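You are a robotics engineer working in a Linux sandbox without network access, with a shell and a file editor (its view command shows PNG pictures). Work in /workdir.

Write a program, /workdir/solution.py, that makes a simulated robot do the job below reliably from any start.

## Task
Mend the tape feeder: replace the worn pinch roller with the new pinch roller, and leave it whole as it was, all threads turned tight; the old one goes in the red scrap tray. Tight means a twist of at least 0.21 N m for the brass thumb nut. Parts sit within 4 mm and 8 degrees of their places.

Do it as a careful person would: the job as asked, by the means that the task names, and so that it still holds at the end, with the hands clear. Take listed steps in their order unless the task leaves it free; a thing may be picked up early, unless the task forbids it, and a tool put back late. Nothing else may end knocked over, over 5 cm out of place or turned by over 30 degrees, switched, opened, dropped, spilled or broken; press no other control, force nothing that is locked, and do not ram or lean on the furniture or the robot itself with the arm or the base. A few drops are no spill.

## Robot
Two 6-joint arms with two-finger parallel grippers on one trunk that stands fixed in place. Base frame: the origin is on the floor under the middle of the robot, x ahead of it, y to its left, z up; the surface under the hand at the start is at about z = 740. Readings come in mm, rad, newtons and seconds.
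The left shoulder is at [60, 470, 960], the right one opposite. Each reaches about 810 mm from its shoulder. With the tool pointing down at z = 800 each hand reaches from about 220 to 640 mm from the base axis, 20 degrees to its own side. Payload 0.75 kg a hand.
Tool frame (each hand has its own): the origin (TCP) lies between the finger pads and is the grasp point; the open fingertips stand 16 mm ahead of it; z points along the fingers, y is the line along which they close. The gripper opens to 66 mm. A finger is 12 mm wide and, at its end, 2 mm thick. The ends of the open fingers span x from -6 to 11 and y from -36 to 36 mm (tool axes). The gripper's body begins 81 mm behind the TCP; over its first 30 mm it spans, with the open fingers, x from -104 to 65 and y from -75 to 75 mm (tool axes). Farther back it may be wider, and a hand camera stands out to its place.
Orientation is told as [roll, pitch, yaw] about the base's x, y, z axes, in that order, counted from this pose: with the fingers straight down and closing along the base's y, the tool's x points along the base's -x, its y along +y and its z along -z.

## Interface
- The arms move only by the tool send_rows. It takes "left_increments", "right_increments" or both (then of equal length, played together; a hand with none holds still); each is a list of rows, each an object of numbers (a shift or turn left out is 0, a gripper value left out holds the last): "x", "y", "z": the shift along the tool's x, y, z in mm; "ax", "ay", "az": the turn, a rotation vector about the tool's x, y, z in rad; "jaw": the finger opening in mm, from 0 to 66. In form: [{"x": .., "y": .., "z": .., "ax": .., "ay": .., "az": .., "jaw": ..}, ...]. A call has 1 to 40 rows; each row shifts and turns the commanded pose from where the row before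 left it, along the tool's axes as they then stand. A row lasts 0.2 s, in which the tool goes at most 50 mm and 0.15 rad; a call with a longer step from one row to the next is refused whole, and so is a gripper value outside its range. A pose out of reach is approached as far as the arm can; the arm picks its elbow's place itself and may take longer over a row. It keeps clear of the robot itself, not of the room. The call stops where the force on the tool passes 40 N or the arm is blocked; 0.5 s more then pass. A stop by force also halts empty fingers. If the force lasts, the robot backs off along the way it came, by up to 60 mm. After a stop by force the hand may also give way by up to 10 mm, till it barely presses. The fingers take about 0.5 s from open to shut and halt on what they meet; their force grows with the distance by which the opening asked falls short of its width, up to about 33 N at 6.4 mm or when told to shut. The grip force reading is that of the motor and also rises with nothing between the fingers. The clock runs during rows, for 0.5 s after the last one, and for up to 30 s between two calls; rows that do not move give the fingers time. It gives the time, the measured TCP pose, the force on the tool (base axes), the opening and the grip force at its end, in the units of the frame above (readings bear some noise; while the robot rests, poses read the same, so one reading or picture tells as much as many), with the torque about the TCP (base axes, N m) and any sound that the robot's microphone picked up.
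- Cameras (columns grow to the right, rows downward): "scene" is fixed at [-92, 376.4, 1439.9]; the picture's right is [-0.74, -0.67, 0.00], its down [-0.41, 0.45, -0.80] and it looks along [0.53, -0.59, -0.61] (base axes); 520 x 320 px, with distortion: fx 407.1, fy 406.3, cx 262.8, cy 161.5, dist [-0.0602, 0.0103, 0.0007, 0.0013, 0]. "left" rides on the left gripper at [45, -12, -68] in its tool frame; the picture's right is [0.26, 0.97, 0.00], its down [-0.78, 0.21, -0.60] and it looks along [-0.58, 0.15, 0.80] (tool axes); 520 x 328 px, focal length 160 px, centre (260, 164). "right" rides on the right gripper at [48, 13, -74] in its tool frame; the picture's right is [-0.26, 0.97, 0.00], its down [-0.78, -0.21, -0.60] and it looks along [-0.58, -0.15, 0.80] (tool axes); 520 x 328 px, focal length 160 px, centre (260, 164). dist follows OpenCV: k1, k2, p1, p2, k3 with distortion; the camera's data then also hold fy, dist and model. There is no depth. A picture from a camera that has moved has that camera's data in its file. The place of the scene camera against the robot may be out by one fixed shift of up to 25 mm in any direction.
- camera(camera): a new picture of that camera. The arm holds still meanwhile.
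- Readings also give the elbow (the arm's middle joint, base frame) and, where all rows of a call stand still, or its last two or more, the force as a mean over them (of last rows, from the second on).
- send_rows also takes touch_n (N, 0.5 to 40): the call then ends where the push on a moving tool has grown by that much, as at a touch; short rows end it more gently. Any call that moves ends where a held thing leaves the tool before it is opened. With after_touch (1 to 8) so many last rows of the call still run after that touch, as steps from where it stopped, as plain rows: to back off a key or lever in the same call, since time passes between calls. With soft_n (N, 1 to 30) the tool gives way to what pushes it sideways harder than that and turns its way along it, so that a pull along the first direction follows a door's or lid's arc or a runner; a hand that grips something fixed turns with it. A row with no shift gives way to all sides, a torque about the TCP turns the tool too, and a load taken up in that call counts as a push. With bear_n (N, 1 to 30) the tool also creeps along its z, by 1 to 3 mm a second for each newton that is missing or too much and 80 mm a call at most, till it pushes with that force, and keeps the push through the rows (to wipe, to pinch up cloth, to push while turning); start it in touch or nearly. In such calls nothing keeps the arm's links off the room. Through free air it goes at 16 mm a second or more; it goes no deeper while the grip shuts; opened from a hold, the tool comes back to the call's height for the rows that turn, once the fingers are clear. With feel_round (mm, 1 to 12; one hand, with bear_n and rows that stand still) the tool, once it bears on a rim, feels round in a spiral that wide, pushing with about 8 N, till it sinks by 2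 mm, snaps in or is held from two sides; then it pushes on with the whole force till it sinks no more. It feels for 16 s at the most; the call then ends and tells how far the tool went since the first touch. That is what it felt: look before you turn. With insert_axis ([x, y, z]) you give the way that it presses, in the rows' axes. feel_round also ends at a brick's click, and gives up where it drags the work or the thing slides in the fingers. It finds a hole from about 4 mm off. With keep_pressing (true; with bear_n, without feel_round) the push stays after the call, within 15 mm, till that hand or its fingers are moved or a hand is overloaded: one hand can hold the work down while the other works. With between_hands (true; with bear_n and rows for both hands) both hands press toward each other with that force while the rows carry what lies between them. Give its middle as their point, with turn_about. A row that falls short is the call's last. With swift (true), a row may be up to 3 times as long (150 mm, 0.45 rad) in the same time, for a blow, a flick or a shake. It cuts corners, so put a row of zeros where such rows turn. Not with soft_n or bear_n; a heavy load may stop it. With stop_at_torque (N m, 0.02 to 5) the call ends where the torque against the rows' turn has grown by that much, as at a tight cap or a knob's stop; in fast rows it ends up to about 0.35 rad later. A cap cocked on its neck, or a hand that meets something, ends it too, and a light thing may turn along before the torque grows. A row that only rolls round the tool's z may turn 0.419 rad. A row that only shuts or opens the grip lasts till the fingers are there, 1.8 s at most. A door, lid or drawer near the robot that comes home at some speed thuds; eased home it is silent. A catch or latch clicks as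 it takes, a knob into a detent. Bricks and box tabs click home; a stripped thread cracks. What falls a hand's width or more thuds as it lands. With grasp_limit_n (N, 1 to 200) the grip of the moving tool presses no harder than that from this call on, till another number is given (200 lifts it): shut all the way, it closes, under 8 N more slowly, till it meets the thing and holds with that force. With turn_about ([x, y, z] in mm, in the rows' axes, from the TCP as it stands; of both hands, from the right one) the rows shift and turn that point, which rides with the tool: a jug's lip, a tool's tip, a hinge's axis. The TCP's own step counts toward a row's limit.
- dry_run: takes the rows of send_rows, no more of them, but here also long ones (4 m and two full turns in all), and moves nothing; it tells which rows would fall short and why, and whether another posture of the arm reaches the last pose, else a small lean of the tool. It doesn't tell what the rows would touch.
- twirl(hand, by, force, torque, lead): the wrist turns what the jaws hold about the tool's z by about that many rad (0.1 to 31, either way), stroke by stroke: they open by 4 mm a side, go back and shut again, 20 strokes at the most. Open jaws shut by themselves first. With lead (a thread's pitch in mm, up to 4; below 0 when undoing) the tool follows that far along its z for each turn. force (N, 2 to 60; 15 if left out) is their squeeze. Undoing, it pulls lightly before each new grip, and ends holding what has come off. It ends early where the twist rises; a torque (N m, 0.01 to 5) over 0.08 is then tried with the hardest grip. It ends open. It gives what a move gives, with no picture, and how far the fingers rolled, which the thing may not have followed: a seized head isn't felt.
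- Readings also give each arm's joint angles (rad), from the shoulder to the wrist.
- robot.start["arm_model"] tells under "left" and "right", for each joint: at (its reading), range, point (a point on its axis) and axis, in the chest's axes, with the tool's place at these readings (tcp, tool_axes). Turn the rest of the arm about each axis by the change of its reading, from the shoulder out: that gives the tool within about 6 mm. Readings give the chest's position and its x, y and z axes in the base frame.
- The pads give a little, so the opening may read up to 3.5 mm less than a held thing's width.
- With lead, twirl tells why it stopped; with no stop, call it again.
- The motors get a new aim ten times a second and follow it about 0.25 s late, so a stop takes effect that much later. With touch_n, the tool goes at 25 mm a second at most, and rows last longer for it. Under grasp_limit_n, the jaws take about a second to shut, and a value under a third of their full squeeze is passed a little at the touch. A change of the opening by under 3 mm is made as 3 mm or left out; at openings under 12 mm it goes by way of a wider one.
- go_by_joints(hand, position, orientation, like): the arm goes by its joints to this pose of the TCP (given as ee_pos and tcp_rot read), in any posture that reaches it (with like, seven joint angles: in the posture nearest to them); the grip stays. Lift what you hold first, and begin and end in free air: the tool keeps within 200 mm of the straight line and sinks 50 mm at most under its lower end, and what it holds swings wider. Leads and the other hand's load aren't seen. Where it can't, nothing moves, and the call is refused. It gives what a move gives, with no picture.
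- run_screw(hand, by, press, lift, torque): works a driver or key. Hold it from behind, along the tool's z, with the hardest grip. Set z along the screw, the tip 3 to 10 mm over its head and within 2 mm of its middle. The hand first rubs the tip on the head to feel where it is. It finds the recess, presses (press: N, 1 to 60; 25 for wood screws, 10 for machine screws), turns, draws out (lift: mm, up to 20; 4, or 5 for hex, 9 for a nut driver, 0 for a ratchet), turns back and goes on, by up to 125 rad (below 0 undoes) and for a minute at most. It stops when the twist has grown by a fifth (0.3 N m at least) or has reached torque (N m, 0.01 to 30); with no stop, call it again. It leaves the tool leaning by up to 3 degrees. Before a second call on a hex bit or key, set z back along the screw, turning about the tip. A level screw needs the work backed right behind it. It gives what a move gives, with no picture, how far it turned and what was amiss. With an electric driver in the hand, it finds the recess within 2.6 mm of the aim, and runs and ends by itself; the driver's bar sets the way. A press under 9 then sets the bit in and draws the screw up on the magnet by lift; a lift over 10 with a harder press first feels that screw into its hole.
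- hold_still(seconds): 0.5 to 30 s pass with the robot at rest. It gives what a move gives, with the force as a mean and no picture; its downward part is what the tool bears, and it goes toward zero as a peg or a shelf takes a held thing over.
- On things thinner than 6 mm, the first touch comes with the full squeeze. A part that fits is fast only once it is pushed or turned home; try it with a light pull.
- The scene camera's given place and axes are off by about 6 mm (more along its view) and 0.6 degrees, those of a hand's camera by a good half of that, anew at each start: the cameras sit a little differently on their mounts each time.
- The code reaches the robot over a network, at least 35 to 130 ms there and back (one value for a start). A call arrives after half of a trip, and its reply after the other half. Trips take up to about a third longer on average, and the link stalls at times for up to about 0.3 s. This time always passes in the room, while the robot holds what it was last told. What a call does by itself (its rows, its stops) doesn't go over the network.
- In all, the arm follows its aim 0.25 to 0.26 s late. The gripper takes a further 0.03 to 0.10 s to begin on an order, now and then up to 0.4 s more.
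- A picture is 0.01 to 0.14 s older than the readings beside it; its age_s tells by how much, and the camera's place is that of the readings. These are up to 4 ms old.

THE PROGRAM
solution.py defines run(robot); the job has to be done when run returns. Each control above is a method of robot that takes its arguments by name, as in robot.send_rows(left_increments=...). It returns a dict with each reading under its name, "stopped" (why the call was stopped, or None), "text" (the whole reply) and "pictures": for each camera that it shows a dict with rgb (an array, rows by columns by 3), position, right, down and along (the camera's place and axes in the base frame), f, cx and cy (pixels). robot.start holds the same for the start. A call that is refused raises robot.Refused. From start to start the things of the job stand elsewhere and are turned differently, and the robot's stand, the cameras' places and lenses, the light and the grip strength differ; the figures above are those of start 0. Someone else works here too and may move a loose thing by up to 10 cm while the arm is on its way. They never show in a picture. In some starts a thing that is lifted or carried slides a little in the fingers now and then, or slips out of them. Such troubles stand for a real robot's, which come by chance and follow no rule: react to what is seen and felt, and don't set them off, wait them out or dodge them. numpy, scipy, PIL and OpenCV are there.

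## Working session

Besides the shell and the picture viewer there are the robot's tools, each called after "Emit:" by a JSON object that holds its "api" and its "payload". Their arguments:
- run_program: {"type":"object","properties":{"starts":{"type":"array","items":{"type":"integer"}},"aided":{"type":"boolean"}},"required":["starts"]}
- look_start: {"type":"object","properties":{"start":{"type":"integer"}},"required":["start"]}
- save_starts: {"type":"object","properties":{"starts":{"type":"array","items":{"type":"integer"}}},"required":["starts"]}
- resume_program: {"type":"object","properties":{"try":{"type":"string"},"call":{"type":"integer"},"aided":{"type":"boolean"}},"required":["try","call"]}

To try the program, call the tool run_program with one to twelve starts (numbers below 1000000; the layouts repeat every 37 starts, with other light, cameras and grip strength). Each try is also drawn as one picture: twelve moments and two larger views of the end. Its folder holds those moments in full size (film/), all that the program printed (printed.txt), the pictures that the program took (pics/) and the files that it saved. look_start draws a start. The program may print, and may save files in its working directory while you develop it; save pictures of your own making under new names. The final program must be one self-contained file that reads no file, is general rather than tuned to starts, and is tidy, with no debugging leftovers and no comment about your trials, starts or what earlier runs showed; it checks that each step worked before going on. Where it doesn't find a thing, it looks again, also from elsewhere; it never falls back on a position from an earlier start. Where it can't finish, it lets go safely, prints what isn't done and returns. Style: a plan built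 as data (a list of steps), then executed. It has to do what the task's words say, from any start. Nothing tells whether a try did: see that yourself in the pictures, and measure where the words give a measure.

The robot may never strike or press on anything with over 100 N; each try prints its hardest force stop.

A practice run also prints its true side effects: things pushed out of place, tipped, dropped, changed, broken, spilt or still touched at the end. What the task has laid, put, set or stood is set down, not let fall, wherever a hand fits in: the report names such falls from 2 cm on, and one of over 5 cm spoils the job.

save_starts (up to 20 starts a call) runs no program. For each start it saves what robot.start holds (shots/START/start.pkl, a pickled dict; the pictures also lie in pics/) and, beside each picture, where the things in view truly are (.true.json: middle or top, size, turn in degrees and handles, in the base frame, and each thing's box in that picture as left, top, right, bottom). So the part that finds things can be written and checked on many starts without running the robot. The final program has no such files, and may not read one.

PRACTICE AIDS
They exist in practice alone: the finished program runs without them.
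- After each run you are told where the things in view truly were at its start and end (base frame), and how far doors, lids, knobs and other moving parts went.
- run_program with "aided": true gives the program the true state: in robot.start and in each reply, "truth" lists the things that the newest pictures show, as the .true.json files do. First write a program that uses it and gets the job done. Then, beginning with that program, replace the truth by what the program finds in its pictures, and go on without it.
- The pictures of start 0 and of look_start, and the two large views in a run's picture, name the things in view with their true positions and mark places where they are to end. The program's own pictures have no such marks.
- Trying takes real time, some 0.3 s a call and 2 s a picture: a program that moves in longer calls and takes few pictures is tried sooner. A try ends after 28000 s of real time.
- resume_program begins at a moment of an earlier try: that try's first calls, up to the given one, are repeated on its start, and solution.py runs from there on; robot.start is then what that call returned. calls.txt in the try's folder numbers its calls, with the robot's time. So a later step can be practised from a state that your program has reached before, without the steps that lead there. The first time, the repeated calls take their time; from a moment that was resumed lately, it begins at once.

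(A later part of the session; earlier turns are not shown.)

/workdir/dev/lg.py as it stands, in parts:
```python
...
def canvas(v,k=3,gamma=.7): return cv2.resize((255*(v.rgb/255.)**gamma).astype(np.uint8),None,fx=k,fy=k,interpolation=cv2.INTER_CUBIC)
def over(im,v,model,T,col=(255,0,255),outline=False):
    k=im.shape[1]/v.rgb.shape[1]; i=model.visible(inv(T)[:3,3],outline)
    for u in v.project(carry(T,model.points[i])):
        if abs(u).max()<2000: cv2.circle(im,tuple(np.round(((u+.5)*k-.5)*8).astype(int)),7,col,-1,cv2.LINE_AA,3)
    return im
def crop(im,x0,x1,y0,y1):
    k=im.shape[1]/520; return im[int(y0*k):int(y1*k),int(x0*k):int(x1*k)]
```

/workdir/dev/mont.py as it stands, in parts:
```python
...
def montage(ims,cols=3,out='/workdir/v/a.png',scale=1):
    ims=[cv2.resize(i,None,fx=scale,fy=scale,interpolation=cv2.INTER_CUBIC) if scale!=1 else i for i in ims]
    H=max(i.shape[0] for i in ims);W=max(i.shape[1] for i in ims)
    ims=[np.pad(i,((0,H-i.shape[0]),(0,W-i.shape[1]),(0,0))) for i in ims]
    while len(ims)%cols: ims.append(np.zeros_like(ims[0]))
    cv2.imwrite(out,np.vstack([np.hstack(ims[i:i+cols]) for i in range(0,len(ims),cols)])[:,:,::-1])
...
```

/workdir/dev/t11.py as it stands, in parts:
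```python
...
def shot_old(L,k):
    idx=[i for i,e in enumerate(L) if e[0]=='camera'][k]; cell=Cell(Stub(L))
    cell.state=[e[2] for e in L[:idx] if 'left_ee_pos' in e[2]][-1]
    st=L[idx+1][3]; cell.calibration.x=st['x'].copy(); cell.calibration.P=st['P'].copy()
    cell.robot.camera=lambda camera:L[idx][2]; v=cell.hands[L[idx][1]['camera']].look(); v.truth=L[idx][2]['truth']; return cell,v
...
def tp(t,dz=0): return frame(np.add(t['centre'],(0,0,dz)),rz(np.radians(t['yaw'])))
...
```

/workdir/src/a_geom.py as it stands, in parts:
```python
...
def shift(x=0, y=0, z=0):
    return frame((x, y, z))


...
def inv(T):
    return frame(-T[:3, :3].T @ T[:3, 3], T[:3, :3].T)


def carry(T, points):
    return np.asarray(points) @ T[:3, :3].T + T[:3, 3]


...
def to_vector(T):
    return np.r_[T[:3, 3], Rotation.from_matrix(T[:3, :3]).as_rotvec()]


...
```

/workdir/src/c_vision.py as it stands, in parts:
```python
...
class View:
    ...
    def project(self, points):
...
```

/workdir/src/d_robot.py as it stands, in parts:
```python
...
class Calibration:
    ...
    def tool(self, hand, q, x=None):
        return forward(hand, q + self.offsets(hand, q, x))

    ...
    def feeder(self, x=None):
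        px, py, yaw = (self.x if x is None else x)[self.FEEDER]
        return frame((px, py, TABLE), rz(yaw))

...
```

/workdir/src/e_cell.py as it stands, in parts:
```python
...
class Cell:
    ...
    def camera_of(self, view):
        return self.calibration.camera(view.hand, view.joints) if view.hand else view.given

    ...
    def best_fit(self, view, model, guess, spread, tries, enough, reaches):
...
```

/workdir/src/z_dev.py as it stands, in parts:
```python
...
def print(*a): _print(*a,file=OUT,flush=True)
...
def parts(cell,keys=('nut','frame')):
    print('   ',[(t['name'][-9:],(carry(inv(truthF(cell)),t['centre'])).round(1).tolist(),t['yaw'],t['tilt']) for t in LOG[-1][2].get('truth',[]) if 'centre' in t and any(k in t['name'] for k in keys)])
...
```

View /workdir/v/a.png

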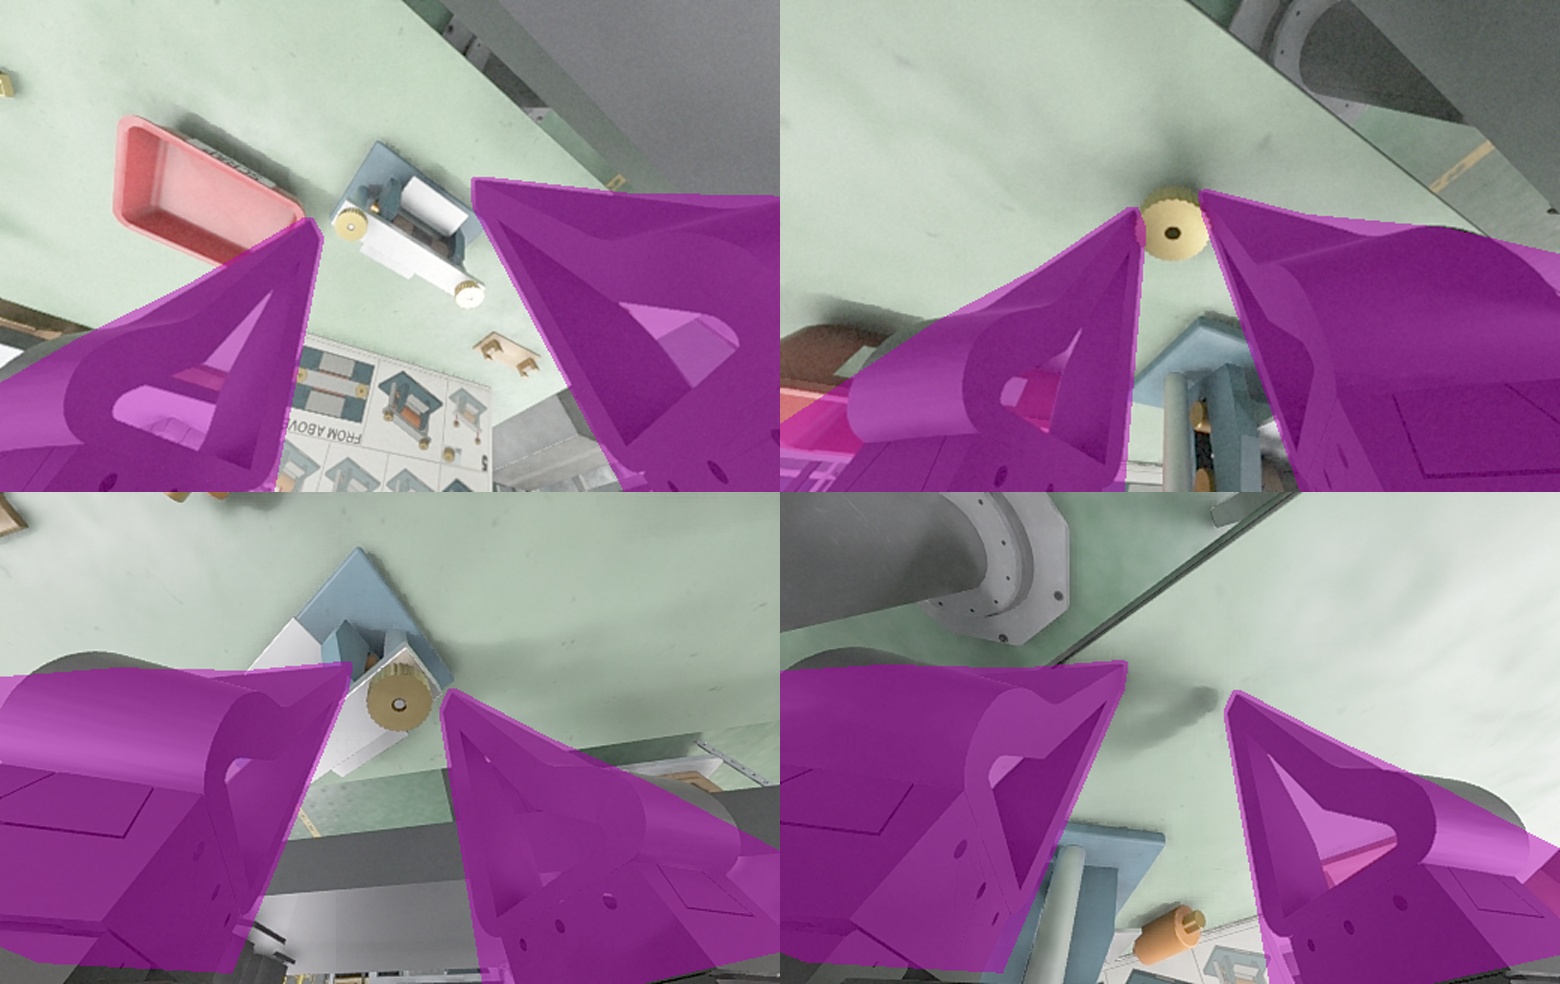

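```bash
cd /workdir/dev && sed -i "s/; cell.calibration.P=st\['P'\].copy()//" t11.py && python3 t11.py
```

```text
8 nut 0.83 [-2.35 -1.92 -1.22] [0.39 0.09 0.06] in tool [-0.22 -0.25 12.48] 0
9 nut 0.85 [-3.22 -1.84 -0.72] [0.36 0.33 0.08] in tool [-0.17 -0.31 12.42] 0
10 nut 0.85 [3.1  1.34 0.12] [-0.24  1.02  0.05] in tool [-0.07  0.01 12.04] 0
12 nut 0.89 [2.97 1.5  0.18] [-0.58  1.17 -0.01] in tool [ 0.01  0.28 11.86] 0
13 nut 0.95 [ 3.22  1.43 -0.59] [-0.02  1.31  0.01] in tool [ 3.21  0.24 45.43] 0
14 nut 0.63 [ 2.63  0.6  -1.12] [-0.11  0.54  0.  ] in tool [ -0.61   1.98 166.9 ] 0
31 bridge 0.94 [-0.5  -1.39 -0.96] [-0.06 -0.36 -0.44] in tool [-2.07 -0.22  9.21] 0
33 bridge 0.97 [-0.35 -1.98 -1.27] [-0.16 -0.05 -0.19] in tool [-2.08 -0.27  9.37] 0
34 bridge 0.93 [-0.09 -1.93 -1.11] [-0.07  0.15 -0.15] in tool [-1.37 -0.35  9.55] 0
38 bridge 1.0 [ 2.36 -1.65 -0.04] [ 0.12  0.45 -0.08] in tool [ 1.75  4.87 45.67] 0
40 bridge 0.93 [ 3.24 -0.15 -2.74] [7.86 2.22 0.36] in tool [-10.69   0.68  87.54] 0
45 worn 0.66 [ 1.1  -2.14 -0.24] [-0.67  1.73 -0.82] in tool [-34.35 -21.38  60.14] 0
```

View /workdir/v/a.png

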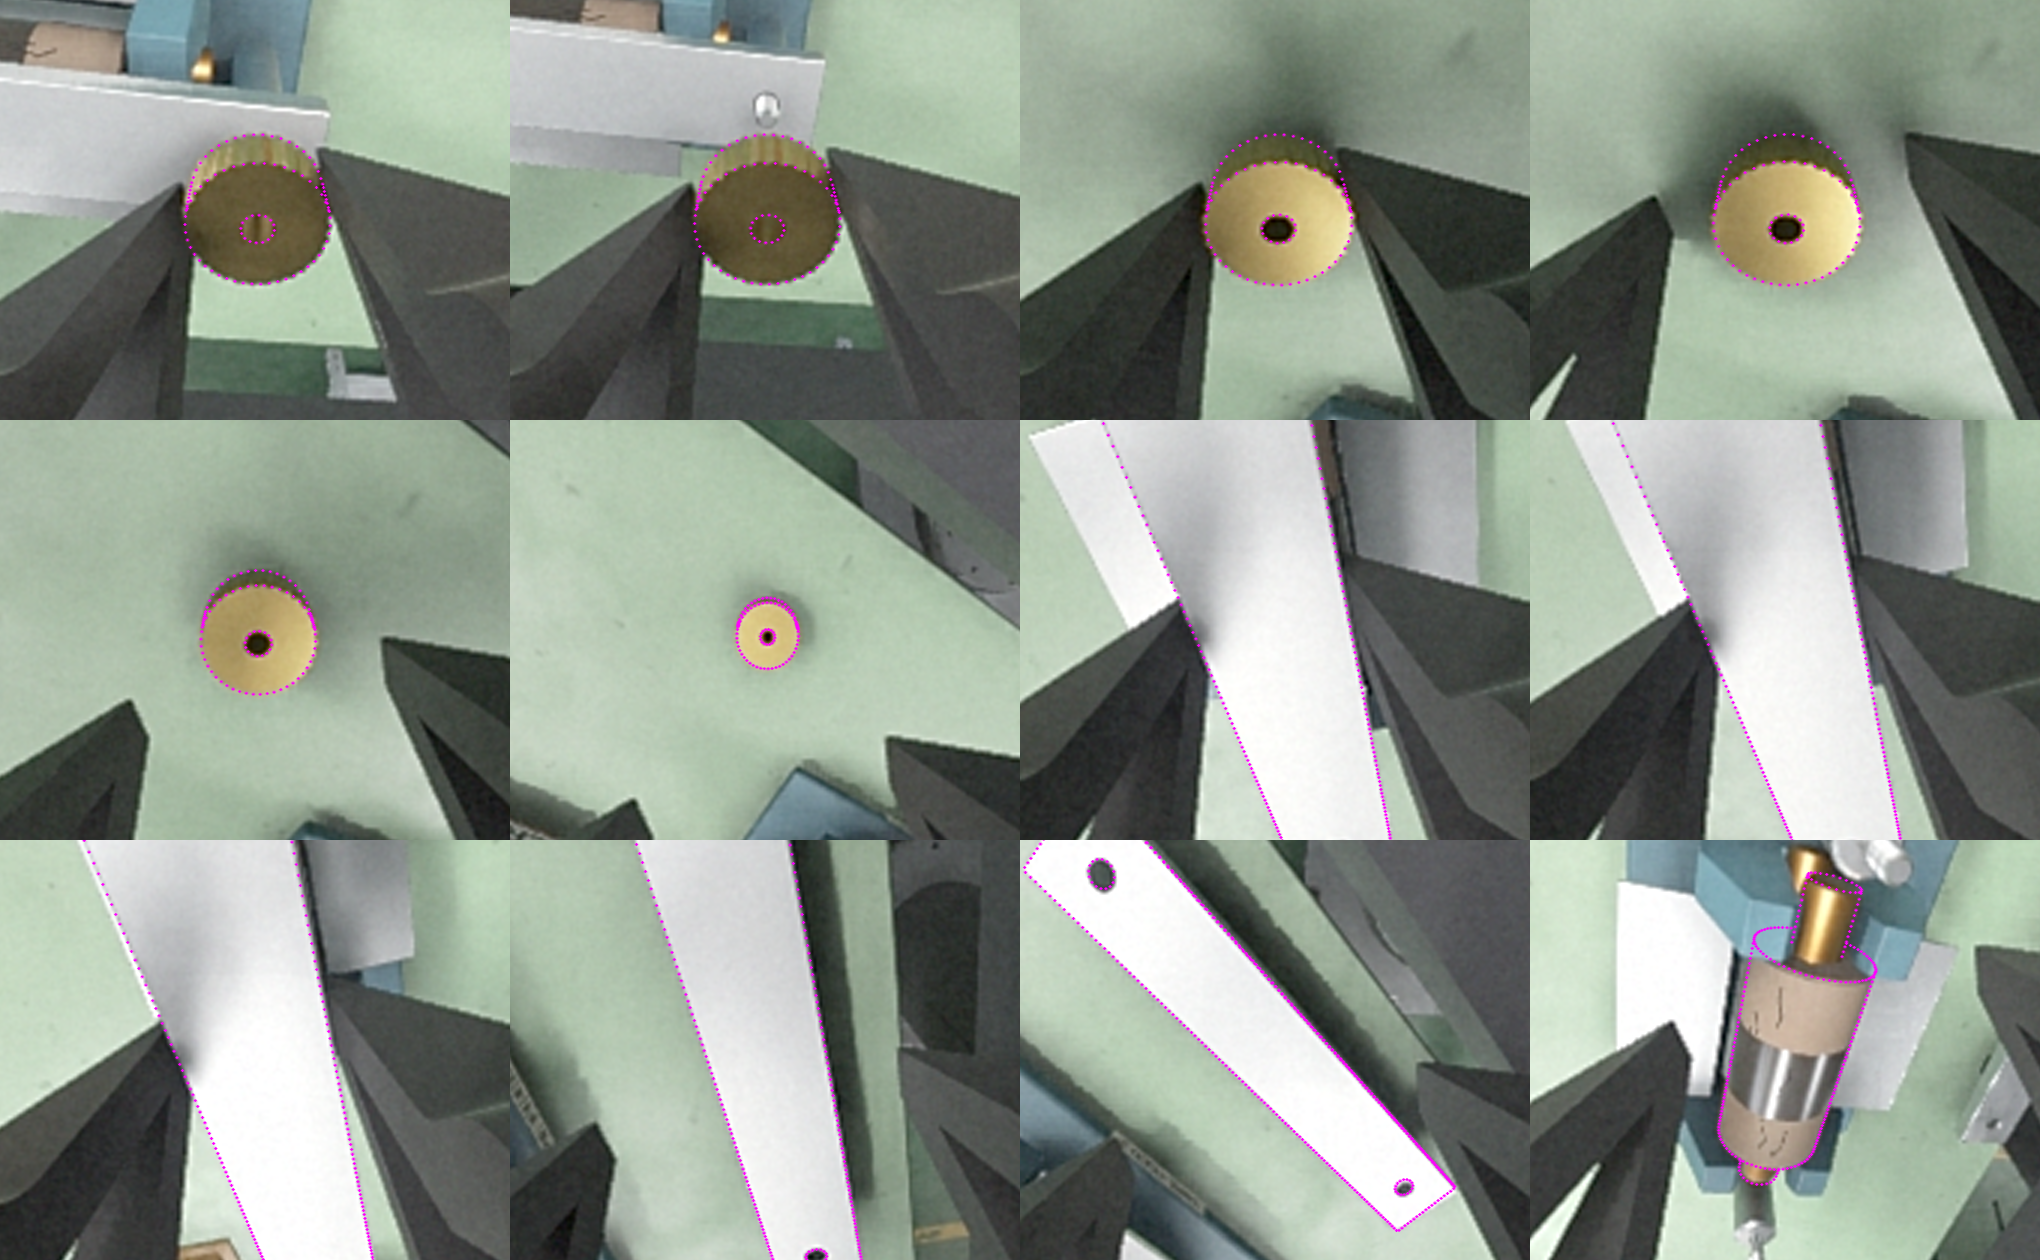

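```bash
cd /workdir/dev && cat > t12.py <<'E'
exec(open('t11.py').read().split("for k,key")[0])
for k in (29,30,31,32,33,34,35,36,37,38,39,40,41,42,43):
    cell,v=shot_old(L,k); p=cell.parts['bridge']; C=cell.camera_of(v); tool=cell.calibration.tool(v.hand,v.joints)
    t=[t for t in v.truth if 'bridge' in t['name'] and 'centre' in t]
    if not t: continue
    t=t[0]; G=tp(t,6); G=shift(-2,2,-1)@G
    T,sh,I=cell.best_fit(v,p.model,inv(C)@G,np.diag([2,2,2,.02,.04,.02])**2,8,.9,(8,6,4,3,2,2)); d=to_vector(inv(G)@C@T)
    print(k,round(sh,2),d[:3],np.degrees(d[3:]),'in tool',(inv(tool)@C@T)[:3,3],'inF',(inv(cell.calibration.feeder())@C@T)[:3,3],t['tilt'],np.sqrt(np.diag(np.linalg.inv(I+1e-6*np.eye(6))))[:3])
    if k in (30,32,34,36):
        im=canvas(v,8,1); over(im,v,p.model,T); u=v.project(carry(T,(-70,0,5))); u2=v.project(carry(T,(70,0,5)))
        u=u if 0<u[1]<328 else u2; x=int(np.clip(u[0],35,485)); y=int(np.clip(u[1],35,290)); ims.append(crop(im,x-30,x+30,y-35,y+25))
montage(ims,cols=4)
E
python3 t12.py
```

```text
29 0.84 [ 2.66 -0.19  0.88] [ 0.02 -0.37 -0.34] in tool [-2.34 -0.98 66.58] inF [-0.99 -0.16 91.88] 0 [0.27 0.2  0.59]
30 0.9 [2.8  0.65 0.28] [ 0.55 -0.12 -0.26] in tool [-1.16 -0.24  8.99] inF [-1.82 -0.36 92.28] 0 [1.24 0.14 0.43]
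31 0.93 [ 1.17  0.7  -0.03] [ 0.03 -0.4  -0.44] in tool [-2.33 -0.24  9.28] inF [-2.48  0.73 98.97] 0 [1.27 0.14 0.42]
32 0.93 [1.09 0.33 0.28] [ 0.03 -0.46 -0.33] in tool [-2.24 -0.26  9.31] inF [ -1.53  -0.6  105.28] 0 [1.23 0.13 0.41]
33 0.97 [ 1.38  0.1  -0.32] [-0.04 -0.09 -0.2 ] in tool [-2.28 -0.29  9.42] inF [ -2.28   0.13 117.68] 0 [1.18 0.14 0.43]
34 0.94 [ 1.59  0.15 -0.15] [ 0.04  0.08 -0.17] in tool [-1.63 -0.36  9.59] inF [ -1.07   0.21 149.85] 0 [1.18 0.15 0.45]
35 0.98 [4.01 1.2  0.17] [ 0.41  0.11 -0.72] in tool [-0.7  -0.18  9.08] inF [   8.05 -129.44   18.17] 0 [1.12 0.13 0.4 ]
36 0.98 [3.53 0.74 1.03] [ 0.52  0.13 -0.11] in tool [-0.85 -0.15  9.11] inF [   8.6  -129.88   17.03] 0 [1.13 0.13 0.4 ]
37 0.97 [3.46 0.59 1.  ] [ 0.13  0.14 -0.14] in tool [-0.8   8.4   9.76] inF [   8.53 -130.03   17.  ] 0 [1.01 0.09 0.27]
38 1.0 [3.99 0.36 0.88] [ 0.12  0.3  -0.1 ] in tool [ 1.38  4.87 45.75] inF [   9.07 -130.24   16.88] 0 [1.2  0.16 0.52]
39 0.94 [3.55 0.07 1.55] [ 0.41 -0.74 -0.07] in tool [  0.05  -0.54 157.91] inF [   8.64 -130.55   17.55] 0 [0.3 0.4 1.1]
40 0.92 [ 5.2   1.85 -1.75] [7.83 2.19 0.35] in tool [-10.72   0.7   87.54] inF [  10.23 -128.71   14.25] 0 [0.32 0.07 0.44]
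41 0.99 [4.91 0.16 0.09] [-5.21  1.12 -0.21] in tool [ -0.27 -11.75  84.27] inF [  10.   -130.4    16.09] 0 [0.25 0.07 0.7 ]
42 0.86 [3.93 0.74 0.77] [-0.08 -1.02 -0.36] in tool [-2.68 11.92 81.54] inF [   9.   -129.87   16.77] 0 [0.38 0.15 0.43]
43 0.38 [4.19 0.88 0.83] [-0.35  0.29 -0.16] in tool [-0.33  1.3  90.1 ] inF [   9.24 -129.72   16.83] 0 [0.18 2.84 4.15]
```

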